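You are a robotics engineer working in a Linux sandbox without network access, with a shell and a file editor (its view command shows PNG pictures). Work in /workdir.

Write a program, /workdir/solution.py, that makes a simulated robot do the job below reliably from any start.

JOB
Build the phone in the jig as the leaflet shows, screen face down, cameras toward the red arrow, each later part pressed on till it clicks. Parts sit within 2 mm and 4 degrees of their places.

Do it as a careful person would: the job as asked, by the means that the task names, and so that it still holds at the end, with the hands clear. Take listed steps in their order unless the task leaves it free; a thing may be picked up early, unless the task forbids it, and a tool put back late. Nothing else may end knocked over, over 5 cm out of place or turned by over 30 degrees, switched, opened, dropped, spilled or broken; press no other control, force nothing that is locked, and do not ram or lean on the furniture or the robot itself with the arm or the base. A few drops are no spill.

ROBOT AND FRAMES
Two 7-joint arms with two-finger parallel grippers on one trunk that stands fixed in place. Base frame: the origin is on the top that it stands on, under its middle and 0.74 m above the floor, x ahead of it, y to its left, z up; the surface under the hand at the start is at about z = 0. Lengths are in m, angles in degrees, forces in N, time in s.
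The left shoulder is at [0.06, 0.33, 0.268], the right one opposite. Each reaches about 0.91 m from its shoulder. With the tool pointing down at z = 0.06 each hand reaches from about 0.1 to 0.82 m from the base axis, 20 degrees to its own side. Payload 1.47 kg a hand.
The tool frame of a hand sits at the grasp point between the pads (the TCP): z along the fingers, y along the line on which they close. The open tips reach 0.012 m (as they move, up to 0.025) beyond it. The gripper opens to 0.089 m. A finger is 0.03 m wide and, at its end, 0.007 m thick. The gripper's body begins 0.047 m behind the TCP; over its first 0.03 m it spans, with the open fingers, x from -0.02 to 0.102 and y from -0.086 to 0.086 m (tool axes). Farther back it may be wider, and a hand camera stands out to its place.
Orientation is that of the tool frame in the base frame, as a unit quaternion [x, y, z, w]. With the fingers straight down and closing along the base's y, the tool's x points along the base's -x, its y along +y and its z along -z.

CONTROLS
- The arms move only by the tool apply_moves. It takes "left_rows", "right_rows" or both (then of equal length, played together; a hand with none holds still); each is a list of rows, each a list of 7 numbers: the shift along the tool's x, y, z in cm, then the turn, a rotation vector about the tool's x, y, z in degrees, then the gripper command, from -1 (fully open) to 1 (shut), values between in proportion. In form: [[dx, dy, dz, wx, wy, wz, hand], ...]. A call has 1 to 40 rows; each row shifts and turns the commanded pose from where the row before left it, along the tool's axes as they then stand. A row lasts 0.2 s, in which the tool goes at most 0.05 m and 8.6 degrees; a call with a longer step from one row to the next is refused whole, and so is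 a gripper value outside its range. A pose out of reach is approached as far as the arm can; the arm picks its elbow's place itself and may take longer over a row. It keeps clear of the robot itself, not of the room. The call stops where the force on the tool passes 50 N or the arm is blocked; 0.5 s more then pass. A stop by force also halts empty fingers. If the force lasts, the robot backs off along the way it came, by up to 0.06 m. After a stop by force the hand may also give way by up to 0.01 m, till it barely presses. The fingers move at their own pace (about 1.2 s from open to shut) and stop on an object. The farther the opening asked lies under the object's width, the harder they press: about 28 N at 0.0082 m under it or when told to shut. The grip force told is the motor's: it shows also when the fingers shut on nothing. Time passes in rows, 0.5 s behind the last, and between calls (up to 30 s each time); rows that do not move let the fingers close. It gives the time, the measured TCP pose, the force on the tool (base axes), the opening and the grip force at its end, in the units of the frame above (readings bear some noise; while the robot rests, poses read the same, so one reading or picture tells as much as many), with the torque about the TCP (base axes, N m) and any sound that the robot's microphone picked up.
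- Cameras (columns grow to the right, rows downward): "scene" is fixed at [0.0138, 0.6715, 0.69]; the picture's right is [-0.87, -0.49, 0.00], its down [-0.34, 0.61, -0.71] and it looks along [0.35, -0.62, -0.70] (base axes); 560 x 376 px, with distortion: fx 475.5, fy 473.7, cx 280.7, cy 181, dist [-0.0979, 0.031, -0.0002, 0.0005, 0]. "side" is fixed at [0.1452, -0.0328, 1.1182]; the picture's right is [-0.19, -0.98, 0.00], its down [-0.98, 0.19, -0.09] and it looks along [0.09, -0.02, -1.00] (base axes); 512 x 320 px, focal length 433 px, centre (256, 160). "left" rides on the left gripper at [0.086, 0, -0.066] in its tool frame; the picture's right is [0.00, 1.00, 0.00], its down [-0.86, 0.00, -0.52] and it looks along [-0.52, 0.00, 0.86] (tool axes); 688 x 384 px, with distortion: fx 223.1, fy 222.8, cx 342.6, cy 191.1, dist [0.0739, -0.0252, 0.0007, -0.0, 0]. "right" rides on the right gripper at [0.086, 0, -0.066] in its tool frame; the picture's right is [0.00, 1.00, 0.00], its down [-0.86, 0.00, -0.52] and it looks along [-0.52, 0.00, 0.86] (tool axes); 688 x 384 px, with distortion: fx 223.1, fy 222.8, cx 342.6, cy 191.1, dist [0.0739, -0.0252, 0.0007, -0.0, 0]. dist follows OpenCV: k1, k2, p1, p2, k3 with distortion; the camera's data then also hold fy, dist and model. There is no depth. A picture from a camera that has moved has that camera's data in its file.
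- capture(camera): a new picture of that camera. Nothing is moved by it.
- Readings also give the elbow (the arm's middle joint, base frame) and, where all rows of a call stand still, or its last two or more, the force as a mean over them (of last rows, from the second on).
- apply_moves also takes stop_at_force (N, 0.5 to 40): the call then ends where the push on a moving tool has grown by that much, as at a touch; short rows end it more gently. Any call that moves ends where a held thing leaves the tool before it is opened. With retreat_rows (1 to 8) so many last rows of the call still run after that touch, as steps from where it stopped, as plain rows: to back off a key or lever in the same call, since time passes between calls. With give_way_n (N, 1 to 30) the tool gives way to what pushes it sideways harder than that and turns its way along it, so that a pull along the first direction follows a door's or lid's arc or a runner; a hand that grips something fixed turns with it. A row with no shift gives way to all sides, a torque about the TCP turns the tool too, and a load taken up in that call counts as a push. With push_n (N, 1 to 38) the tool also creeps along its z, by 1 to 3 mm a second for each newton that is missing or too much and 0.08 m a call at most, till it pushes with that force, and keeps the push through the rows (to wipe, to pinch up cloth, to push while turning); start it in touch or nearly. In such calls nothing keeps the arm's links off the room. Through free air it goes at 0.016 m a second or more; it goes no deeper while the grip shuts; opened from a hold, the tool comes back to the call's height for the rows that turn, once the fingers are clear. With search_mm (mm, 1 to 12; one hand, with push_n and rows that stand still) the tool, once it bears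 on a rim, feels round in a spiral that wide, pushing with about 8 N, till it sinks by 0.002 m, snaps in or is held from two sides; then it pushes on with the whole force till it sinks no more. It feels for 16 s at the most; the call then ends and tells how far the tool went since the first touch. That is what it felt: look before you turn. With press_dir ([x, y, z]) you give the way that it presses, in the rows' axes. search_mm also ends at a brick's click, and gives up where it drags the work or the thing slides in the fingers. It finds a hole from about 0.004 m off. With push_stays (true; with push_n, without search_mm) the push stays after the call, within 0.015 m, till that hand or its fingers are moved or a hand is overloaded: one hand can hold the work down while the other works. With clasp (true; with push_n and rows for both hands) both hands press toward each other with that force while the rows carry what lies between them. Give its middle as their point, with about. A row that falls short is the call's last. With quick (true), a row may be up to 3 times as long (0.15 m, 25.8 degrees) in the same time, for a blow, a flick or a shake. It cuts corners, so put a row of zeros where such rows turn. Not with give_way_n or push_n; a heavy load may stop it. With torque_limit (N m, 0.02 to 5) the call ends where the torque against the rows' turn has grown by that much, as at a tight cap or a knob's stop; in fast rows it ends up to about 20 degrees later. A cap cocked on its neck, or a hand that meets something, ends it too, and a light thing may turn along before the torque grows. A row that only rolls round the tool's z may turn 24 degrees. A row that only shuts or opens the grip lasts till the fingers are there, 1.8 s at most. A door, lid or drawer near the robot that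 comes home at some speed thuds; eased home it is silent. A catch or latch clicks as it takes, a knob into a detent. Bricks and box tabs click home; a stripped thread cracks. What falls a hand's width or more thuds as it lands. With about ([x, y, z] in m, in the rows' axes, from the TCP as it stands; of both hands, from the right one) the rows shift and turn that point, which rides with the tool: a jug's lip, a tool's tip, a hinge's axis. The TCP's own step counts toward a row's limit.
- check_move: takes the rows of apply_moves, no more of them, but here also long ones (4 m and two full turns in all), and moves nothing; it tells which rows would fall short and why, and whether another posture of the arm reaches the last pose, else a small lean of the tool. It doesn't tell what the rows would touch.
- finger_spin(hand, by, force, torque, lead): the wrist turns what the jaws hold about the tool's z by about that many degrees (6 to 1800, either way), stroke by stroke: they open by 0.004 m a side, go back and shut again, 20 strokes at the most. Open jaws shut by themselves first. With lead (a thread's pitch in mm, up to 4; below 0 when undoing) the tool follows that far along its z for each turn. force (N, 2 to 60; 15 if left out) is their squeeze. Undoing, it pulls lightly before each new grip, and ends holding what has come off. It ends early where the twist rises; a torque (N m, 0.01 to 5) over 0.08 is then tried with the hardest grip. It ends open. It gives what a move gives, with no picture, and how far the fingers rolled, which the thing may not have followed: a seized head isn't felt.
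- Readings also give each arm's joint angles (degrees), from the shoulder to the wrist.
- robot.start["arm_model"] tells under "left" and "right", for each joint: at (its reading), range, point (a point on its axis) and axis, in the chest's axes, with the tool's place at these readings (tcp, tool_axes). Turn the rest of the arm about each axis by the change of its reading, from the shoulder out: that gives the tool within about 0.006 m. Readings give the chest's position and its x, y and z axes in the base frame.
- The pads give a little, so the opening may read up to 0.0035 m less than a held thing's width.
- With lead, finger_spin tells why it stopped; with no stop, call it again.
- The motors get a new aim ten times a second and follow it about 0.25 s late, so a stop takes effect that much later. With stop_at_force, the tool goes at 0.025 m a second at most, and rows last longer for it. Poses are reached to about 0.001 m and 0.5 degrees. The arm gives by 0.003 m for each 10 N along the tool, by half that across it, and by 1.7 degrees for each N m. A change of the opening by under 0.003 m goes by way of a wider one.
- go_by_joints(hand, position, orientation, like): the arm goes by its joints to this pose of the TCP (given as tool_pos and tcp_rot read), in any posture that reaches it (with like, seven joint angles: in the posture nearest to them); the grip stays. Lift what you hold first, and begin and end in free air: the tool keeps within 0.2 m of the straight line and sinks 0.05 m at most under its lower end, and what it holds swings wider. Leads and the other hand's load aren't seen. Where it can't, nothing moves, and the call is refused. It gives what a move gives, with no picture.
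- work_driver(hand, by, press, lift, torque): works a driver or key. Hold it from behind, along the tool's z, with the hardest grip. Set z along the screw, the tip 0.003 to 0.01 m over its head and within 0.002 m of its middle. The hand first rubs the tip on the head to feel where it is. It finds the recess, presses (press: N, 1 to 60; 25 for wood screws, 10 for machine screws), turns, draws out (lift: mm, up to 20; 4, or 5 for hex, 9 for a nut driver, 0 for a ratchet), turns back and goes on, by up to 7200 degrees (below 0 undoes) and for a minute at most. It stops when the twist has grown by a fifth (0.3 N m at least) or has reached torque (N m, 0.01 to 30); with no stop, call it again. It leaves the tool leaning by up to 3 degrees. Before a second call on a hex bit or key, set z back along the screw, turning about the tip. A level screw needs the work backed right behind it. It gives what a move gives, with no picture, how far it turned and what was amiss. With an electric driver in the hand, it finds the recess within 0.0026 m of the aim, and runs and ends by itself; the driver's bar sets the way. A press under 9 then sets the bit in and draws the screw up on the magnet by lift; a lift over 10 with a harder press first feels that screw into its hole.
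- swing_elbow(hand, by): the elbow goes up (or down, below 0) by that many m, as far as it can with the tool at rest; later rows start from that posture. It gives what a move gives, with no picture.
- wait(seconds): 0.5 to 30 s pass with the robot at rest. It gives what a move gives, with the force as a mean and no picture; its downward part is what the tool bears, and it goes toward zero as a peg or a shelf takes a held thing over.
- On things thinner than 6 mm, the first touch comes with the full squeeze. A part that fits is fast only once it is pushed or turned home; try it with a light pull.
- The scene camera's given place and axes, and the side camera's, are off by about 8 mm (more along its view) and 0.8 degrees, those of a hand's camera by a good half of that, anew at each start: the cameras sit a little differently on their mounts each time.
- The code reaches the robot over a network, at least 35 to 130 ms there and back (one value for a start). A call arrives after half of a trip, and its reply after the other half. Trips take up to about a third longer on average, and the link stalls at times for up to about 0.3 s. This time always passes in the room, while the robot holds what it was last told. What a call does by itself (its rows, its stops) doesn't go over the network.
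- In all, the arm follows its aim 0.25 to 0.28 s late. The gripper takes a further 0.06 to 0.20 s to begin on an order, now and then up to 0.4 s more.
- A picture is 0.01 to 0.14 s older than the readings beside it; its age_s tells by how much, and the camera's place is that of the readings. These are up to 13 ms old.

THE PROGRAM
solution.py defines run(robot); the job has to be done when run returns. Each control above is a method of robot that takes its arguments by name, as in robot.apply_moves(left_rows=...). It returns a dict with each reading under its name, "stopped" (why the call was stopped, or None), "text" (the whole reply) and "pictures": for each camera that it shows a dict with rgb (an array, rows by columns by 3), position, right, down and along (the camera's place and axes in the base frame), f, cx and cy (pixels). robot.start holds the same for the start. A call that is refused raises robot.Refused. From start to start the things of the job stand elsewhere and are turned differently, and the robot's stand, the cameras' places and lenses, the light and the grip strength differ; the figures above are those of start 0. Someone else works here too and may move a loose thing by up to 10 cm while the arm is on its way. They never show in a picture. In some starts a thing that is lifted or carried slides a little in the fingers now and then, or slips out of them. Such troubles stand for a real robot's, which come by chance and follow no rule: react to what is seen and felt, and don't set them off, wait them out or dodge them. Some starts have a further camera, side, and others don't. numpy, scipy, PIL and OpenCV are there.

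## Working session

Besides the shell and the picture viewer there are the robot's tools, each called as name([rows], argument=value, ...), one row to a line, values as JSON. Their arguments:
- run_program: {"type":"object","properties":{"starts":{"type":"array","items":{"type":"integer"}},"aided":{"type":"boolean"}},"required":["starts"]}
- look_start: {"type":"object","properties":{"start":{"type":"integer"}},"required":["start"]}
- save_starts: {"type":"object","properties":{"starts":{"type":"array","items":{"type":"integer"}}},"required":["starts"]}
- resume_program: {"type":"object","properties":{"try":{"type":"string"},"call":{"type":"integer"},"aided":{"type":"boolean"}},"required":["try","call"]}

Start 0 reads:
time: 0.0
left_tool_pos: [0.3892, 0.0445, 0.2997]
left_tcp_rot: [0.0, 1.0, 0.0, 0.0]
left_force: [0.1, 0.4, -0.5]
left_torque: [-0.02, -0.02, -0.01]
left_grip_width: 0.0887
left_gripper_force: 0.0
left_joint angles: [40.4, -8.4, 0.6, 114.3, 0.1, 74.1, -139.1]
left_elbow: [0.0666, 0.3245, 0.5652]
right_tool_pos: [0.4534, -0.4411, 0.2629]
right_tcp_rot: [0.0, 1.0, 0.0, 0.0]
right_force: [0.3, 0.0, -0.4]
right_torque: [0.02, 0.05, 0.0]
right_grip_width: 0.0887
right_gripper_force: 0.0
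right_joint angles: [-66.7, -19.0, 45.4, 124.3, 14.3, 69.9, 152.0]
right_elbow: [0.0697, -0.2584, 0.5586]
chest position: [-0.0001, 0.0001, 0.268]
chest axes: [[1.0, 0.0004, 0.0], [-0.0004, 1.0, 0.0], [0.0, 0.0, 1.0]]
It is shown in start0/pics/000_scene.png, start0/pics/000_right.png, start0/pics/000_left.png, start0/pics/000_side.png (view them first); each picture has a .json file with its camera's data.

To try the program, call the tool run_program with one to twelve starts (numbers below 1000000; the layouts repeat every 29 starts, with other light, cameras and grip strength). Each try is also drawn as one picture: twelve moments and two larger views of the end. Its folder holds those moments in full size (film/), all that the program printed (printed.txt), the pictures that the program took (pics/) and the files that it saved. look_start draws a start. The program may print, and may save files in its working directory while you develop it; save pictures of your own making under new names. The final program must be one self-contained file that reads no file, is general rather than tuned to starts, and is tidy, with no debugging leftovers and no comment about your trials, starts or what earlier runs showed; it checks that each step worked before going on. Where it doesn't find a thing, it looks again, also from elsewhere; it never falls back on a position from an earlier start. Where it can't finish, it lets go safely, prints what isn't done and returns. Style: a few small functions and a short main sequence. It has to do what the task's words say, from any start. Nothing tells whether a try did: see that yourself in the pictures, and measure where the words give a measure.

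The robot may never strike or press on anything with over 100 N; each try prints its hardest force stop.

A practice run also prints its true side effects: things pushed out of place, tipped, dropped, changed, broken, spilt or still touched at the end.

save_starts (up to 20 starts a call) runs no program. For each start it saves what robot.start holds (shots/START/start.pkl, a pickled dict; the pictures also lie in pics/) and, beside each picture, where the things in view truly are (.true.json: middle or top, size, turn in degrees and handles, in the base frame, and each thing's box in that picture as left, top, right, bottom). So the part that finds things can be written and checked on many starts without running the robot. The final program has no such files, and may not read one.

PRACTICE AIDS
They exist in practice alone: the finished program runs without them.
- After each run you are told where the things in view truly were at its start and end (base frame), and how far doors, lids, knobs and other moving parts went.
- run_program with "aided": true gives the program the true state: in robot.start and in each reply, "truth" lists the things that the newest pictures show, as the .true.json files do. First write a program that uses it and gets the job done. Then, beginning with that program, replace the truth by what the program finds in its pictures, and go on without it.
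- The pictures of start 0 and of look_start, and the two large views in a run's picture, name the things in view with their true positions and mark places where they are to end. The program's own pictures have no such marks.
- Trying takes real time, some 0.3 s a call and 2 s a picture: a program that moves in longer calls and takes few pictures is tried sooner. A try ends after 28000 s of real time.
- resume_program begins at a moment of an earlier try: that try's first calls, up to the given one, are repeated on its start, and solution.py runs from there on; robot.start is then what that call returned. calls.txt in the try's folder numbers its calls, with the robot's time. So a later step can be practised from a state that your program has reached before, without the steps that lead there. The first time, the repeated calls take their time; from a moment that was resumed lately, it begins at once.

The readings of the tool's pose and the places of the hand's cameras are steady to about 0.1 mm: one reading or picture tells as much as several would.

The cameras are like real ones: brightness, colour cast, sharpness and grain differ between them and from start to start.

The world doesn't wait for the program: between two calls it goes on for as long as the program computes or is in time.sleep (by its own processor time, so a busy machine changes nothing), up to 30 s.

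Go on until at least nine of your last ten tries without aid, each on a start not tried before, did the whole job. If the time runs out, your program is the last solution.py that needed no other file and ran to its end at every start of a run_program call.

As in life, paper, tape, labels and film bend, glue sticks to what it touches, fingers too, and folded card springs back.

```bash
cd /workdir; ls -laR . | head -60; nproc; free -g; python3 -c "import cv2, scipy, numpy; print(cv2.__version__, scipy.__version__, numpy.__version__)"; pip list 2>/dev/null
```

```text
.:
total 16
drwxr-xr-x  4 agent agent 4096 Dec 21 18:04 .
drwxr-xr-x 22 root  root  4096 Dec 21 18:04 ..
drwxr-xr-x  2 agent agent 4096 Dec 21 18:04 pics
drwxr-xr-x  3 agent agent 4096 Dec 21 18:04 start0

./pics:
total 8
drwxr-xr-x 2 agent agent 4096 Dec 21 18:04 .
drwxr-xr-x 4 agent agent 4096 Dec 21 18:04 ..

./start0:
total 12
drwxr-xr-x 3 agent agent 4096 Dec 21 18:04 .
drwxr-xr-x 4 agent agent 4096 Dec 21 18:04 ..
drwxr-xr-x 2 agent agent 4096 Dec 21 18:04 pics

./start0/pics:
total 1240
drwxr-xr-x 2 agent agent   4096 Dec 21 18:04 .
drwxr-xr-x 3 agent agent   4096 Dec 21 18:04 ..
-rw-r--r-- 1 agent agent    270 Jan  1  1970 000_left.json
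-rw-r--r-- 1 agent agent 368949 Jan  1  1970 000_left.png
-rw-r--r-- 1 agent agent    266 Jan  1  1970 000_right.json
-rw-r--r-- 1 agent agent 313014 Jan  1  1970 000_right.png
-rw-r--r-- 1 agent agent    275 Jan  1  1970 000_scene.json
-rw-r--r-- 1 agent agent 310737 Jan  1  1970 000_scene.png
-rw-r--r-- 1 agent agent    199 Jan  1  1970 000_side.json
-rw-r--r-- 1 agent agent 243089 Jan  1  1970 000_side.png
2
               total        used        free      shared  buff/cache   available
Mem:               3           0           3           0           0           3
Swap:              0           0           0
4.12.0 1.16.1 2.3.5
```

View /workdir/start0/pics/000_scene.png

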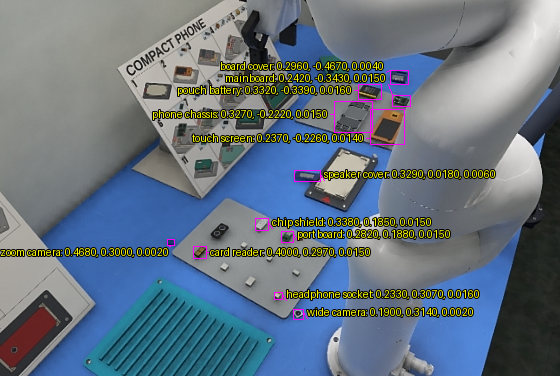

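View /workdir/start0/pics/000_right.png

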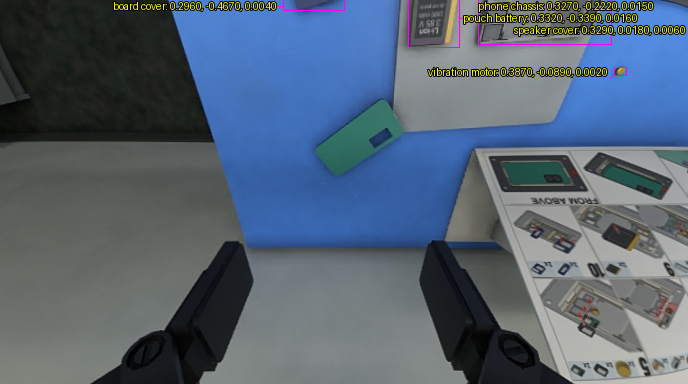

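View /workdir/start0/pics/000_left.png

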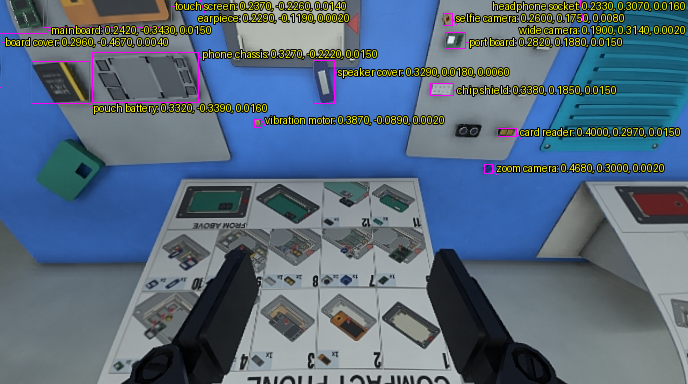

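View /workdir/start0/pics/000_side.png

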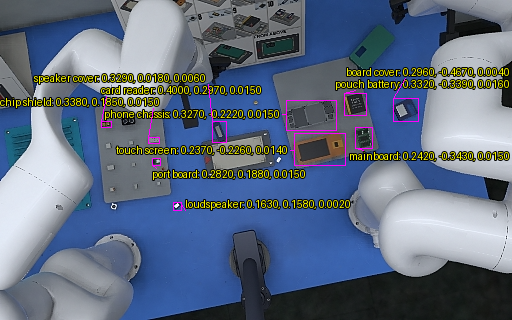

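save_starts(starts=[0,1,2,3,4,5,6,7,8,9,10,11,12,13,14,15,16,17,18,19])

```text
shots/0: start.pkl, pics/000_scene.true.json, pics/000_right.true.json, pics/000_left.true.json, pics/000_side.true.json
shots/1: start.pkl, pics/000_scene.true.json, pics/000_right.true.json, pics/000_left.true.json, pics/000_side.true.json
shots/2: start.pkl, pics/000_scene.true.json, pics/000_right.true.json, pics/000_left.true.json, pics/000_side.true.json
shots/3: start.pkl, pics/000_scene.true.json, pics/000_right.true.json, pics/000_left.true.json, pics/000_side.true.json
shots/4: start.pkl, pics/000_scene.true.json, pics/000_right.true.json, pics/000_left.true.json, pics/000_side.true.json
shots/5: start.pkl, pics/000_scene.true.json, pics/000_right.true.json, pics/000_left.true.json, pics/000_side.true.json
shots/6: start.pkl, pics/000_scene.true.json, pics/000_right.true.json, pics/000_left.true.json, pics/000_side.true.json
shots/7: start.pkl, pics/000_scene.true.json, pics/000_right.true.json, pics/000_left.true.json, pics/000_side.true.json
shots/8: start.pkl, pics/000_scene.true.json, pics/000_right.true.json, pics/000_left.true.json, pics/000_side.true.json
shots/9: start.pkl, pics/000_scene.true.json, pics/000_right.true.json, pics/000_left.true.json, pics/000_side.true.json
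shots/10: start.pkl, pics/000_scene.true.json, pics/000_right.true.json, pics/000_left.true.json, pics/000_side.true.json
shots/11: start.pkl, pics/000_scene.true.json, pics/000_right.true.json, pics/000_left.true.json, pics/000_side.true.json
shots/12: start.pkl, pics/000_scene.true.json, pics/000_right.true.json, pics/000_left.true.json, pics/000_side.true.json
shots/13: start.pkl, pics/000_scene.true.json, pics/000_right.true.json, pics/000_left.true.json, pics/000_side.true.json
shots/14: start.pkl, pics/000_scene.true.json, pics/000_right.true.json, pics/000_left.true.json, pics/000_side.true.json
shots/15: start.pkl, pics/000_scene.true.json, pics/000_right.true.json, pics/000_left.true.json, pics/000_side.true.json
shots/16: start.pkl, pics/000_scene.true.json, pics/000_right.true.json, pics/000_left.true.json, pics/000_side.true.json
shots/17: start.pkl, pics/000_scene.true.json, pics/000_right.true.json, pics/000_left.true.json, pics/000_side.true.json
shots/18: start.pkl, pics/000_scene.true.json, pics/000_right.true.json, pics/000_left.true.json, pics/000_side.true.json
shots/19: start.pkl, pics/000_scene.true.json, pics/000_right.true.json, pics/000_left.true.json, pics/000_side.true.json
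```

```bash
cd /workdir; cat start0/pics/*.json; echo; ls shots shots/0 shots/0/pics; python3 -c "
import sys; print(sys.version)
import pkgutil; print([m.name for m in pkgutil.iter_modules() if 'site-packages' in str(m.module_finder) or 'dist-packages' in str(m.module_finder)])"
```

```text
{"position": [0.302, 0.0446, 0.3658], "right": [0.0002, 1.0, 0.0003], "down": [0.8557, -0.0003, 0.5176], "along": [0.5176, 0.0003, -0.8557], "f": 223.1, "cx": 342.6, "cy": 191.1, "fy": 222.8, "dist": [0.0739, -0.0252, 0.0007, -0.0, 0], "model": "radial", "age_s": 0.048}{"position": [0.367, -0.441, 0.3285], "right": [0.0, 1.0, 0.0006], "down": [0.8557, -0.0002, 0.5175], "along": [0.5175, 0.0005, -0.8557], "f": 223.1, "cx": 342.6, "cy": 191.1, "fy": 222.8, "dist": [0.0739, -0.0252, 0.0007, -0.0, 0], "model": "radial", "age_s": 0.03}{"position": [0.0138, 0.6715, 0.69], "right": [-0.8705, -0.4922, 0.0], "down": [-0.3442, 0.6087, -0.7149], "along": [0.3518, -0.6223, -0.6993], "f": 475.5, "cx": 280.7, "cy": 181.0, "fy": 473.7, "dist": [-0.0979, 0.031, -0.0002, 0.0005, 0], "model": "radial", "age_s": 0.029}{"position": [0.1452, -0.0328, 1.1182], "right": [-0.1858, -0.9826, 0.0], "down": [-0.9786, 0.1851, -0.0897], "along": [0.0882, -0.0167, -0.996], "f": 432.9, "cx": 256.0, "cy": 160.0, "age_s": 0.047}
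shots:
0
1
10
11
12
13
14
15
16
17
18
19
2
3
4
5
6
7
8
9

shots/0:
pics
start.pkl

shots/0/pics:
000_left.json
000_left.png
000_left.true.json
000_right.json
000_right.png
000_right.true.json
000_scene.json
000_scene.png
000_scene.true.json
000_side.json
000_side.png
000_side.true.json
3.13.15 (main, Aug  5 2026, 12:25:43) [GCC 15.3.0]
['OpenGL', 'PIL', 'absl', 'etils', 'fsspec', 'glfw', 'importlib_resources', 'mujoco', 'numpy', 'scipy', 'typing_extensions', 'zipp']
```

```bash
cd /workdir; for c in scene left right side; do echo $c; cat shots/0/pics/000_$c.true.json; echo; done; python3 -c "
import pickle
s=pickle.load(open('shots/0/start.pkl','rb'))
for k,v in s.items():
    if k=='pictures':
        for c,p in v.items(): print(c,{a:(b if a!='rgb' else b.shape) for a,b in p.items()})
    else: print(k,repr(v))
"
```

```text
scene
{"time_s": 0.0, "things": [{"name": "touch screen", "centre": [0.237, -0.226, 0.014], "size": [0.124, 0.058, 0.003], "yaw": -87.0, "tilt": 0, "foot_top_z": [0.013, 0.016], "box": [370, 109, 404, 144]}, {"name": "phone chassis", "centre": [0.327, -0.222, 0.015], "size": [0.121, 0.055, 0.003], "yaw": -87.0, "tilt": 0, "foot_top_z": [0.013, 0.016], "box": [334, 101, 372, 132]}, {"name": "headphone socket", "centre": [0.233, 0.307, 0.016], "size": [0.01, 0.008, 0.005], "yaw": -93.0, "tilt": 0, "foot_top_z": [0.013, 0.018], "box": [274, 292, 282, 299]}, {"name": "earpiece", "centre": [0.229, -0.119, 0.002], "size": [0.008, 0.013, 0.004], "yaw": 47.0, "tilt": 180, "foot_top_z": [0.0, 0.004]}, {"name": "selfie camera", "centre": [0.26, 0.175, 0.008], "size": [0.008, 0.008, 0.005], "yaw": 123.0, "tilt": 0, "foot_top_z": [0.006, 0.011]}, {"name": "port board", "centre": [0.282, 0.188, 0.015], "size": [0.02, 0.015, 0.005], "yaw": -93.0, "tilt": 0, "foot_top_z":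 [0.013, 0.018], "box": [281, 231, 293, 242]}, {"name": "loudspeaker", "centre": [0.163, 0.158, 0.002], "size": [0.018, 0.013, 0.005], "yaw": -59.0, "tilt": 0, "foot_top_z": [0.0, 0.005]}, {"name": "vibration motor", "centre": [0.387, -0.089, 0.002], "size": [0.009, 0.009, 0.004], "yaw": -126.0, "tilt": 0, "foot_top_z": [0.0, 0.004]}, {"name": "mainboard", "centre": [0.242, -0.343, 0.015], "size": [0.032, 0.048, 0.004], "yaw": -87.0, "tilt": 0, "foot_top_z": [0.013, 0.017], "box": [392, 95, 410, 106]}, {"name": "wide camera", "centre": [0.19, 0.314, 0.002], "size": [0.013, 0.013, 0.004], "yaw": 151.0, "tilt": 0, "foot_top_z": [0.0, 0.004], "box": [293, 309, 303, 319]}, {"name": "zoom camera", "centre": [0.468, 0.3, 0.002], "size": [0.011, 0.011, 0.004], "yaw": -47.0, "tilt": 180, "foot_top_z": [0.0, 0.004], "box": [167, 239, 174, 245]}, {"name": "chip shield", "centre": [0.338, 0.185, 0.015], "size": [0.027, 0.013, 0.003], "yaw": -93.0, "tilt": 0, "foot_top_z": [0.013, 0.016], "box": [255, 218, 268, 230]}, {"name": "card reader", "centre": [0.4, 0.297, 0.015], "size": [0.022, 0.011, 0.003], "yaw": -93.0, "tilt": 0, "foot_top_z": [0.013, 0.016], "box": [193, 246, 206, 258]}, {"name": "pouch battery", "centre": [0.332, -0.339, 0.016], "size": [0.046, 0.048, 0.006], "yaw": -87.0, "tilt": 0, "foot_top_z": [0.013, 0.019], "box": [358, 84, 381, 99]}, {"name": "board cover", "centre": [0.296, -0.467, 0.004], "size": [0.044, 0.053, 0.007], "yaw": -166.0, "tilt": 0, "foot_top_z": [0.0, 0.007], "box": [390, 70, 408, 84]}, {"name": "speaker cover", "centre": [0.329, 0.018, 0.006], "size": [0.019, 0.053, 0.006], "yaw": -79.0, "tilt": 7, "foot_top_z": [0.0, 0.012], "box": [294, 170, 320, 181]}]}
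left
{"time_s": 0.0, "things": [{"name": "touch screen", "centre": [0.237, -0.226, 0.014], "size": [0.124, 0.058, 0.003], "yaw": -87.0, "tilt": 0, "foot_top_z": [0.013, 0.016], "box": [43, -46, 171, 27]}, {"name": "phone chassis", "centre": [0.327, -0.222, 0.015], "size": [0.121, 0.055, 0.003], "yaw": -87.0, "tilt": 0, "foot_top_z": [0.013, 0.016], "box": [92, 52, 198, 102]}, {"name": "headphone socket", "centre": [0.233, 0.307, 0.016], "size": [0.01, 0.008, 0.005], "yaw": -93.0, "tilt": 0, "foot_top_z": [0.013, 0.018], "box": [563, -18, 579, -7]}, {"name": "earpiece", "centre": [0.229, -0.119, 0.002], "size": [0.008, 0.013, 0.004], "yaw": 47.0, "tilt": 180, "foot_top_z": [0.0, 0.004], "box": [198, -22, 211, -6]}, {"name": "selfie camera", "centre": [0.26, 0.175, 0.008], "size": [0.008, 0.008, 0.005], "yaw": 123.0, "tilt": 0, "foot_top_z": [0.006, 0.011], "box": [443, 13, 452, 25]}, {"name": "port board", "centre": [0.282, 0.188, 0.015], "size": [0.02, 0.015, 0.005], "yaw": -93.0, "tilt": 0, "foot_top_z": [0.013, 0.018], "box": [445, 32, 465, 48]}, {"name": "loudspeaker", "centre": [0.163, 0.158, 0.002], "size": [0.018, 0.013, 0.005], "yaw": -59.0, "tilt": 0, "foot_top_z": [0.0, 0.005]}, {"name": "vibration motor", "centre": [0.387, -0.089, 0.002], "size": [0.009, 0.009, 0.004], "yaw": -126.0, "tilt": 0, "foot_top_z": [0.0, 0.004], "box": [254, 119, 261, 127]}, {"name": "mainboard", "centre": [0.242, -0.343, 0.015], "size": [0.032, 0.048, 0.004], "yaw": -87.0, "tilt": 0, "foot_top_z": [0.013, 0.017], "box": [-3, -23, 47, 33]}, {"name": "wide camera", "centre": [0.19, 0.314, 0.002], "size": [0.013, 0.013, 0.004], "yaw": 151.0, "tilt": 0, "foot_top_z": [0.0, 0.004], "box": [573, -61, 593, -46]}, {"name": "zoom camera", "centre": [0.468, 0.3, 0.002], "size": [0.011, 0.011,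 0.004], "yaw": -47.0, "tilt": 180, "foot_top_z": [0.0, 0.004], "box": [484, 164, 492, 173]}, {"name": "chip shield", "centre": [0.338, 0.185, 0.015], "size": [0.027, 0.013, 0.003], "yaw": -93.0, "tilt": 0, "foot_top_z": [0.013, 0.016], "box": [430, 83, 453, 95]}, {"name": "card reader", "centre": [0.4, 0.297, 0.015], "size": [0.022, 0.011, 0.003], "yaw": -93.0, "tilt": 0, "foot_top_z": [0.013, 0.016], "box": [497, 128, 516, 136]}, {"name": "pouch battery", "centre": [0.332, -0.339, 0.016], "size": [0.046, 0.048, 0.006], "yaw": -87.0, "tilt": 0, "foot_top_z": [0.013, 0.019], "box": [31, 61, 89, 103]}, {"name": "board cover", "centre": [0.296, -0.467, 0.004], "size": [0.044, 0.053, 0.007], "yaw": -166.0, "tilt": 0, "foot_top_z": [0.0, 0.007], "box": [-40, 33, 1, 87]}, {"name": "speaker cover", "centre": [0.329, 0.018, 0.006], "size": [0.019, 0.053, 0.006], "yaw": -79.0, "tilt": 7, "foot_top_z": [0.0, 0.012], "box": [313, 60, 334, 103]}]}
right
{"time_s": 0.0, "things": [{"name": "touch screen", "centre": [0.237, -0.226, 0.014], "size": [0.124, 0.058, 0.003], "yaw": -87.0, "tilt": 0, "foot_top_z": [0.013, 0.016]}, {"name": "phone chassis", "centre": [0.327, -0.222, 0.015], "size": [0.121, 0.055, 0.003], "yaw": -87.0, "tilt": 0, "foot_top_z": [0.013, 0.016], "box": [478, -28, 611, 44]}, {"name": "headphone socket", "centre": [0.233, 0.307, 0.016], "size": [0.01, 0.008, 0.005], "yaw": -93.0, "tilt": 0, "foot_top_z": [0.013, 0.018]}, {"name": "earpiece", "centre": [0.229, -0.119, 0.002], "size": [0.008, 0.013, 0.004], "yaw": 47.0, "tilt": 180, "foot_top_z": [0.0, 0.004]}, {"name": "selfie camera", "centre": [0.26, 0.175, 0.008], "size": [0.008, 0.008, 0.005], "yaw": 123.0, "tilt": 0, "foot_top_z": [0.006, 0.011]}, {"name": "port board", "centre": [0.282, 0.188, 0.015], "size":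 [0.02, 0.015, 0.005], "yaw": -93.0, "tilt": 0, "foot_top_z": [0.013, 0.018]}, {"name": "loudspeaker", "centre": [0.163, 0.158, 0.002], "size": [0.018, 0.013, 0.005], "yaw": -59.0, "tilt": 0, "foot_top_z": [0.0, 0.005]}, {"name": "vibration motor", "centre": [0.387, -0.089, 0.002], "size": [0.009, 0.009, 0.004], "yaw": -126.0, "tilt": 0, "foot_top_z": [0.0, 0.004], "box": [614, 67, 626, 75]}, {"name": "mainboard", "centre": [0.242, -0.343, 0.015], "size": [0.032, 0.048, 0.004], "yaw": -87.0, "tilt": 0, "foot_top_z": [0.013, 0.017]}, {"name": "wide camera", "centre": [0.19, 0.314, 0.002], "size": [0.013, 0.013, 0.004], "yaw": 151.0, "tilt": 0, "foot_top_z": [0.0, 0.004]}, {"name": "zoom camera", "centre": [0.468, 0.3, 0.002], "size": [0.011, 0.011, 0.004], "yaw": -47.0, "tilt": 180, "foot_top_z": [0.0, 0.004]}, {"name": "chip shield", "centre": [0.338, 0.185, 0.015], "size": [0.027, 0.013, 0.003], "yaw": -93.0, "tilt": 0, "foot_top_z": [0.013, 0.016]}, {"name": "card reader", "centre": [0.4, 0.297, 0.015], "size": [0.022, 0.011, 0.003], "yaw": -93.0, "tilt": 0, "foot_top_z": [0.013, 0.016]}, {"name": "pouch battery", "centre": [0.332, -0.339, 0.016], "size": [0.046, 0.048, 0.006], "yaw": -87.0, "tilt": 0, "foot_top_z": [0.013, 0.019], "box": [408, -13, 459, 47]}, {"name": "board cover", "centre": [0.296, -0.467, 0.004], "size": [0.044, 0.053, 0.007], "yaw": -166.0, "tilt": 0, "foot_top_z": [0.0, 0.007], "box": [283, -64, 344, 10]}, {"name": "speaker cover", "centre": [0.329, 0.018, 0.006], "size": [0.019, 0.053, 0.006], "yaw": -79.0, "tilt": 7, "foot_top_z": [0.0, 0.012], "box": [688, 0, 720, 66]}]}
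side
{"time_s": 0.0, "things": [{"name": "touch screen", "centre": [0.237, -0.226, 0.014], "size": [0.124, 0.058, 0.003], "yaw": -87.0, "tilt": 0, "foot_top_z": [0.013, 0.016], "box": [294, 133, 345, 165]}, {"name": "phone chassis", "centre": [0.327, -0.222, 0.015], "size": [0.121, 0.055, 0.003], "yaw": -87.0, "tilt": 0, "foot_top_z": [0.013, 0.016], "box": [286, 100, 336, 130]}, {"name": "headphone socket", "centre": [0.233, 0.307, 0.016], "size": [0.01, 0.008, 0.005], "yaw": -93.0, "tilt": 0, "foot_top_z": [0.013, 0.018]}, {"name": "earpiece", "centre": [0.229, -0.119, 0.002], "size": [0.008, 0.013, 0.004], "yaw": 47.0, "tilt": 180, "foot_top_z": [0.0, 0.004]}, {"name": "selfie camera", "centre": [0.26, 0.175, 0.008], "size": [0.008, 0.008, 0.005], "yaw": 123.0, "tilt": 0, "foot_top_z": [0.006, 0.011]}, {"name": "port board", "centre": [0.282, 0.188, 0.015], "size": [0.02, 0.015, 0.005], "yaw": -93.0, "tilt": 0, "foot_top_z": [0.013, 0.018], "box": [152, 158, 160, 165]}, {"name": "loudspeaker", "centre": [0.163, 0.158, 0.002], "size": [0.018, 0.013, 0.005], "yaw": -59.0, "tilt": 0, "foot_top_z": [0.0, 0.005], "box": [173, 202, 181, 210]}, {"name": "vibration motor", "centre": [0.387, -0.089, 0.002], "size": [0.009, 0.009, 0.004], "yaw": -126.0, "tilt": 0, "foot_top_z": [0.0, 0.004]}, {"name": "mainboard", "centre": [0.242, -0.343, 0.015], "size": [0.032, 0.048, 0.004], "yaw": -87.0, "tilt": 0, "foot_top_z": [0.013, 0.017], "box": [355, 127, 372, 148]}, {"name": "wide camera", "centre": [0.19, 0.314, 0.002], "size": [0.013, 0.013, 0.004], "yaw": 151.0, "tilt": 0, "foot_top_z": [0.0, 0.004]}, {"name": "zoom camera", "centre": [0.468, 0.3, 0.002], "size": [0.011, 0.011, 0.004], "yaw": -47.0, "tilt": 180, "foot_top_z": [0.0, 0.004]}, {"name": "chip shield", "centre": [0.338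, 0.185, 0.015], "size": [0.027, 0.013, 0.003], "yaw": -93.0, "tilt": 0, "foot_top_z": [0.013, 0.016], "box": [148, 137, 159, 143]}, {"name": "card reader", "centre": [0.4, 0.297, 0.015], "size": [0.022, 0.011, 0.003], "yaw": -93.0, "tilt": 0, "foot_top_z": [0.013, 0.016], "box": [101, 121, 111, 127]}, {"name": "pouch battery", "centre": [0.332, -0.339, 0.016], "size": [0.046, 0.048, 0.006], "yaw": -87.0, "tilt": 0, "foot_top_z": [0.013, 0.019], "box": [344, 93, 366, 115]}, {"name": "board cover", "centre": [0.296, -0.467, 0.004], "size": [0.044, 0.053, 0.007], "yaw": -166.0, "tilt": 0, "foot_top_z": [0.0, 0.007], "box": [393, 98, 418, 121]}, {"name": "speaker cover", "centre": [0.329, 0.018, 0.006], "size": [0.019, 0.053, 0.006], "yaw": -79.0, "tilt": 7, "foot_top_z": [0.0, 0.012], "box": [212, 121, 226, 142]}]}
stopped None
text 'time: 0.0\nleft_tool_pos: [0.3892, 0.0445, 0.2997]\nleft_tcp_rot: [0.0, 1.0, 0.0, 0.0]\nleft_force: [0.1, 0.4, -0.5]\nleft_torque: [-0.02, -0.02, -0.01]\nleft_grip_width: 0.0887\nleft_gripper_force: 0.0\nleft_joint angles: [40.4, -8.4, 0.6, 114.3, 0.1, 74.1, -139.1]\nleft_elbow: [0.0666, 0.3245, 0.5652]\nright_tool_pos: [0.4534, -0.4411, 0.2629]\nright_tcp_rot: [0.0, 1.0, 0.0, 0.0]\nright_force: [0.3, 0.0, -0.4]\nright_torque: [0.02, 0.05, 0.0]\nright_grip_width: 0.0887\nright_gripper_force: 0.0\nright_joint angles: [-66.7, -19.0, 45.4, 124.3, 14.3, 69.9, 152.0]\nright_elbow: [0.0697, -0.2584, 0.5586]\nchest position: [-0.0001, 0.0001, 0.268]\nchest axes: [[1.0, 0.0004, 0.0], [-0.0004, 1.0, 0.0], [0.0, 0.0, 1.0]]'
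time 0.0
left_tool_pos [0.3892, 0.0445, 0.2997]
left_tcp_rot [0.0, 1.0, 0.0, 0.0]
left_force [0.1, 0.4, -0.5]
left_torque [-0.02, -0.02, -0.01]
left_grip_width 0.0887
left_gripper_force 0.0
left_joint angles [40.4, -8.4, 0.6, 114.3, 0.1, 74.1, -139.1]
left_elbow [0.0666, 0.3245, 0.5652]
right_tool_pos [0.4534, -0.4411, 0.2629]
right_tcp_rot [0.0, 1.0, 0.0, 0.0]
right_force [0.3, 0.0, -0.4]
right_torque [0.02, 0.05, 0.0]
right_grip_width 0.0887
right_gripper_force 0.0
right_joint angles [-66.7, -19.0, 45.4, 124.3, 14.3, 69.9, 152.0]
right_elbow [0.0697, -0.2584, 0.5586]
chest position [-0.0001, 0.0001, 0.268]
chest axes [[1.0, 0.0004, 0.0], [-0.0004, 1.0, 0.0], [0.0, 0.0, 1.0]]
scene {'position': array([0.0138, 0.6715, 0.69  ]), 'right': array([-0.8705, -0.4922,  0.    ]), 'down': array([-0.3442,  0.6087, -0.7149]), 'along': array([ 0.3518, -0.6223, -0.6993]), 'f': 475.5, 'cx': 280.7, 'cy': 181.0, 'fy': 473.7, 'dist': array([-0.0979,  0.031 , -0.0002,  0.0005,  0.    ]), 'model': 'radial', 'age_s': 0.029, 'rgb': (376, 560, 3)}
right {'position': array([ 0.367 , -0.441 ,  0.3285]), 'right': array([0.e+00, 1.e+00, 6.e-04]), 'down': array([ 8.557e-01, -2.000e-04,  5.175e-01]), 'along': array([ 5.175e-01,  5.000e-04, -8.557e-01]), 'f': 223.1, 'cx': 342.6, 'cy': 191.1, 'fy': 222.8, 'dist': array([ 0.0739, -0.0252,  0.0007, -0.    ,  0.    ]), 'model': 'radial', 'age_s': 0.03, 'rgb': (384, 688, 3)}
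left {'position': array([0.302 , 0.0446, 0.3658]), 'right': array([2.e-04, 1.e+00, 3.e-04]), 'down': array([ 8.557e-01, -3.000e-04,  5.176e-01]), 'along': array([ 5.176e-01,  3.000e-04, -8.557e-01]), 'f': 223.1, 'cx': 342.6, 'cy': 191.1, 'fy': 222.8, 'dist': array([ 0.0739, -0.0252,  0.0007, -0.    ,  0.    ]), 'model': 'radial', 'age_s': 0.048, 'rgb': (384, 688, 3)}
side {'position': array([ 0.1452, -0.0328,  1.1182]), 'right': array([-0.1858, -0.9826,  0.    ]), 'down': array([-0.9786,  0.1851, -0.0897]), 'along': array([ 0.0882, -0.0167, -0.996 ]), 'f': 432.9, 'cx': 256.0, 'cy': 160.0, 'age_s': 0.047, 'rgb': (320, 512, 3)}
arm_model {'left': {'at': [40.36, -8.38, 0.57, 114.26, 0.08, 74.12, -139.08], 'range': [[-175.0, 175.0], [-116.0, 118.0], [-175.0, 175.0], [-3.0, 181.0], [-175.0, 175.0], [-95.0, 178.0], [-175.0, 175.0]], 'point': [[0.06, 0.33, 0.0], [0.06, 0.33, 0.0], [0.0274, 0.3577, 0.2899], [0.0667, 0.3236, 0.2976], [0.3316, 0.094, 0.2784], [0.3316, 0.094, 0.2784], [0.3891, 0.0442, 0.1814]], 'axis': [[0.0, 0.0, -1.0], [0.6476, 0.762, 0.0], [0.1111, -0.0944, -0.9893], [0.655, 0.7556, 0.0014], [-0.727, 0.6297, 0.2736], [0.6547, 0.7559, 0.0001], [0.0, 0.0, 1.0]], 'slides': [False, False, False, False, False, False, False], 'tcp': [0.3891, 0.0442, 0.0316], 'tool_axes': [[-1.0, -0.0003, 0.0], [-0.0003, 1.0, 0.0], [0.0, 0.0, -1.0]]}, 'right': {'at': [-66.7, -19.02, 45.37, 124.34, 14.3, 69.86, 152.02], 'range': [[-175.0, 175.0], [-116.0, 118.0], [-175.0, 175.0], [-3.0, 181.0], [-175.0, 175.0], [-95.0, 178.0], [-175.0, 175.0]], 'point': [[0.06, -0.33, 0.0], [0.06, -0.33, 0.0], [0.0222, -0.2423, 0.277], [0.0703, -0.2595, 0.2891], [0.3862, -0.4055, 0.2417], [0.3862, -0.4055, 0.2417], [0.4533, -0.4412, 0.1447]], 'axis': [[0.0, 0.0, 1.0], [0.9185, 0.3955, 0.0], [-0.1289, 0.2994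, 0.9454], [0.3792, 0.8958, -0.2319], [0.8293, -0.4402, -0.3442], [0.4688, 0.8833, -0.0001], [0.0001, -0.0001, -1.0]], 'slides': [False, False, False, False, False, False, False], 'tcp': [0.4533, -0.4412, -0.0051], 'tool_axes': [[-1.0, -0.0005, -0.0001], [-0.0005, 1.0, -0.0001], [0.0001, -0.0001, -1.0]]}}
```

save_starts(starts=[20,21,22,23,24,25,26,27,28])

```text
shots/20: start.pkl, pics/000_scene.true.json, pics/000_right.true.json, pics/000_left.true.json, pics/000_side.true.json
shots/21: start.pkl, pics/000_scene.true.json, pics/000_right.true.json, pics/000_left.true.json, pics/000_side.true.json
shots/22: start.pkl, pics/000_scene.true.json, pics/000_right.true.json, pics/000_left.true.json, pics/000_side.true.json
shots/23: start.pkl, pics/000_scene.true.json, pics/000_right.true.json, pics/000_left.true.json, pics/000_side.true.json
shots/24: start.pkl, pics/000_scene.true.json, pics/000_right.true.json, pics/000_left.true.json, pics/000_side.true.json
shots/25: start.pkl, pics/000_scene.true.json, pics/000_right.true.json, pics/000_left.true.json, pics/000_side.true.json
shots/26: start.pkl, pics/000_scene.true.json, pics/000_right.true.json, pics/000_left.true.json, pics/000_side.true.json
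shots/27: start.pkl, pics/000_scene.true.json, pics/000_right.true.json, pics/000_left.true.json, pics/000_side.true.json
shots/28: start.pkl, pics/000_scene.true.json, pics/000_right.true.json, pics/000_left.true.json, pics/000_side.true.json
```

```bash
cd /workdir; cat > dev_list.py <<'E'
import json,glob,sys
for s in range(29):
    T={}
    for f in glob.glob(f'shots/{s}/pics/*.true.json'):
        for t in json.load(open(f))['things']: T[t['name']]=t
    print('== start',s,len(T))
    if len(sys.argv)>1 and str(s) in sys.argv[1:]:
      for n,t in T.items(): print('  %-18s'%n,t['centre'],t['size'],t['yaw'],t['tilt'],t['foot_top_z'], {k:v for k,v in t.items() if k not in('name','centre','size','yaw','tilt','foot_top_z','box')} or '')
    else: print('  ',', '.join(n+('*' if t['tilt']>90 else '') for n,t in T.items()))
E
python3 dev_list.py; python3 - <<'E'
import cv2,numpy as np
ims=[cv2.imread(f'/workdir/shots/{s}/pics/000_scene.png') for s in range(29)]
print([i.shape for i in ims])
import os; os.makedirs('/workdir/v',exist_ok=True)
for k in range(0,29,9):
    sub=[cv2.resize(i,(560,376)) for i in ims[k:k+9]]
    while len(sub)<9: sub.append(sub[0]*0)
    cv2.imwrite(f'/workdir/v/scenes{k}.png',np.vstack([np.hstack(sub[r*3:r*3+3]) for r in range(3)]))
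E
```

```text
== start 0 16
   touch screen, phone chassis, headphone socket, earpiece*, selfie camera, port board, loudspeaker, vibration motor, mainboard, wide camera, zoom camera*, chip shield, card reader, pouch battery, board cover, speaker cover
== start 1 16
   touch screen, phone chassis, headphone socket, earpiece, selfie camera, port board, loudspeaker, mainboard, wide camera, zoom camera, chip shield, card reader, pouch battery, board cover, speaker cover, back shell
== start 2 16
   touch screen, phone chassis, headphone socket, selfie camera, port board, loudspeaker, vibration motor, mainboard, wide camera, zoom camera, chip shield, card reader, pouch battery, board cover, speaker cover, back shell
== start 3 16
   touch screen, phone chassis, headphone socket, earpiece, selfie camera, port board, loudspeaker, vibration motor, mainboard, wide camera, zoom camera, chip shield, card reader, pouch battery, board cover, speaker cover
== start 4 16
   touch screen, phone chassis, headphone socket, earpiece, selfie camera, port board, loudspeaker, mainboard, wide camera, zoom camera, chip shield, card reader, pouch battery, board cover, speaker cover, back shell
== start 5 16
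   touch screen, phone chassis, headphone socket, earpiece, port board, loudspeaker, vibration motor, mainboard, wide camera, zoom camera, chip shield, card reader, pouch battery, board cover, speaker cover, back shell
== start 6 16
   touch screen, phone chassis, headphone socket, earpiece, selfie camera, port board, loudspeaker, vibration motor, mainboard, wide camera, zoom camera, chip shield, card reader, pouch battery, board cover, speaker cover
== start 7 16
   touch screen, phone chassis, headphone socket, earpiece, selfie camera*, port board, loudspeaker, mainboard, wide camera, zoom camera, chip shield, card reader, pouch battery, board cover, speaker cover, back shell
== start 8 16
   touch screen, phone chassis, headphone socket, earpiece, selfie camera, port board, loudspeaker, vibration motor, mainboard, wide camera, chip shield, card reader, pouch battery, board cover, speaker cover, back shell
== start 9 16
   touch screen, phone chassis, earpiece, selfie camera, port board, loudspeaker, vibration motor, mainboard, wide camera, zoom camera, chip shield, card reader, pouch battery, board cover, speaker cover, back shell
== start 10 16
   touch screen, phone chassis, headphone socket, port board, loudspeaker, vibration motor, mainboard, wide camera, zoom camera, chip shield, card reader, pouch battery, board cover, speaker cover, back shell, camera bezel
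== start 11 16
   touch screen, phone chassis, headphone socket, earpiece, selfie camera, port board, loudspeaker, mainboard, wide camera, zoom camera, chip shield, card reader, pouch battery, board cover, speaker cover, back shell
== start 12 16
   touch screen, phone chassis, headphone socket, earpiece, selfie camera, port board, loudspeaker, vibration motor, mainboard, wide camera, zoom camera, chip shield, card reader, pouch battery, board cover, speaker cover
== start 13 16
   touch screen, phone chassis, headphone socket, earpiece, port board, loudspeaker, mainboard, wide camera, zoom camera, chip shield, card reader, pouch battery, board cover, speaker cover, back shell, camera bezel
== start 14 16
   touch screen, phone chassis, headphone socket, earpiece, port board, loudspeaker, vibration motor, mainboard, wide camera, zoom camera, chip shield, card reader, pouch battery, board cover, speaker cover, back shell
== start 15 16
   touch screen, phone chassis, headphone socket, earpiece, selfie camera, port board, loudspeaker, vibration motor, mainboard, wide camera, zoom camera, chip shield, card reader, pouch battery, board cover, speaker cover
== start 16 16
   touch screen, phone chassis, headphone socket, earpiece, selfie camera, port board, loudspeaker, vibration motor, mainboard, wide camera, zoom camera, chip shield, card reader, pouch battery, board cover, speaker cover
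== start 17 16
   touch screen, phone chassis, headphone socket, earpiece, selfie camera, port board, loudspeaker, vibration motor, mainboard, wide camera, zoom camera, chip shield, card reader, pouch battery, board cover, speaker cover
== start 18 16
   touch screen, phone chassis, headphone socket, earpiece, selfie camera, port board, loudspeaker, vibration motor, mainboard, wide camera, zoom camera, chip shield, card reader, pouch battery, board cover, speaker cover
== start 19 16
   touch screen, phone chassis, headphone socket, selfie camera, port board, loudspeaker, vibration motor, mainboard, wide camera, chip shield, card reader, pouch battery, board cover, speaker cover, back shell, camera bezel
== start 20 16
   touch screen, phone chassis, headphone socket, earpiece, selfie camera, port board, loudspeaker, vibration motor, mainboard, wide camera, zoom camera, chip shield, card reader, pouch battery, board cover, speaker cover
== start 21 16
   touch screen, phone chassis, headphone socket, earpiece, selfie camera, port board, loudspeaker, mainboard, wide camera, zoom camera, chip shield, card reader, pouch battery, board cover, speaker cover, back shell
== start 22 16
   touch screen, phone chassis, headphone socket, earpiece, selfie camera, port board, loudspeaker, vibration motor, mainboard, wide camera, zoom camera, chip shield, card reader, pouch battery, board cover, speaker cover
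== start 23 16
   touch screen, phone chassis, headphone socket, earpiece, selfie camera, port board, loudspeaker, mainboard, wide camera, zoom camera, chip shield, card reader, pouch battery, board cover, speaker cover, back shell
== start 24 16
   touch screen, phone chassis, headphone socket, selfie camera, port board, loudspeaker, vibration motor, mainboard, wide camera*, zoom camera, chip shield, card reader, pouch battery, board cover, speaker cover, back shell
== start 25 16
   touch screen, phone chassis, headphone socket, earpiece, selfie camera, port board, loudspeaker, vibration motor, mainboard, wide camera, zoom camera, chip shield, card reader, pouch battery, board cover, speaker cover
== start 26 16
   touch screen, phone chassis, headphone socket, earpiece, selfie camera, port board, loudspeaker, vibration motor, mainboard, wide camera, zoom camera, chip shield, card reader, pouch battery, board cover, speaker cover
== start 27 16
   touch screen, phone chassis, headphone socket, earpiece, selfie camera, port board, loudspeaker, vibration motor, mainboard, wide camera, zoom camera, chip shield, card reader, pouch battery, board cover, speaker cover
== start 28 16
   touch screen, phone chassis, headphone socket, selfie camera, port board, loudspeaker, vibration motor, mainboard, wide camera, zoom camera, chip shield, card reader, pouch battery, board cover, speaker cover, back shell
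[(376, 560, 3), (376, 560, 3), (376, 560, 3), (376, 560, 3), (376, 560, 3), (376, 560, 3), (376, 560, 3), (376, 560, 3), (376, 560, 3), (376, 560, 3), (376, 560, 3), (376, 560, 3), (376, 560, 3), (376, 560, 3), (376, 560, 3), (376, 560, 3), (376, 560, 3), (376, 560, 3), (376, 560, 3), (376, 560, 3), (376, 560, 3), (376, 560, 3), (376, 560, 3), (376, 560, 3), (376, 560, 3), (376, 560, 3), (376, 560, 3), (376, 560, 3), (376, 560, 3)]
```

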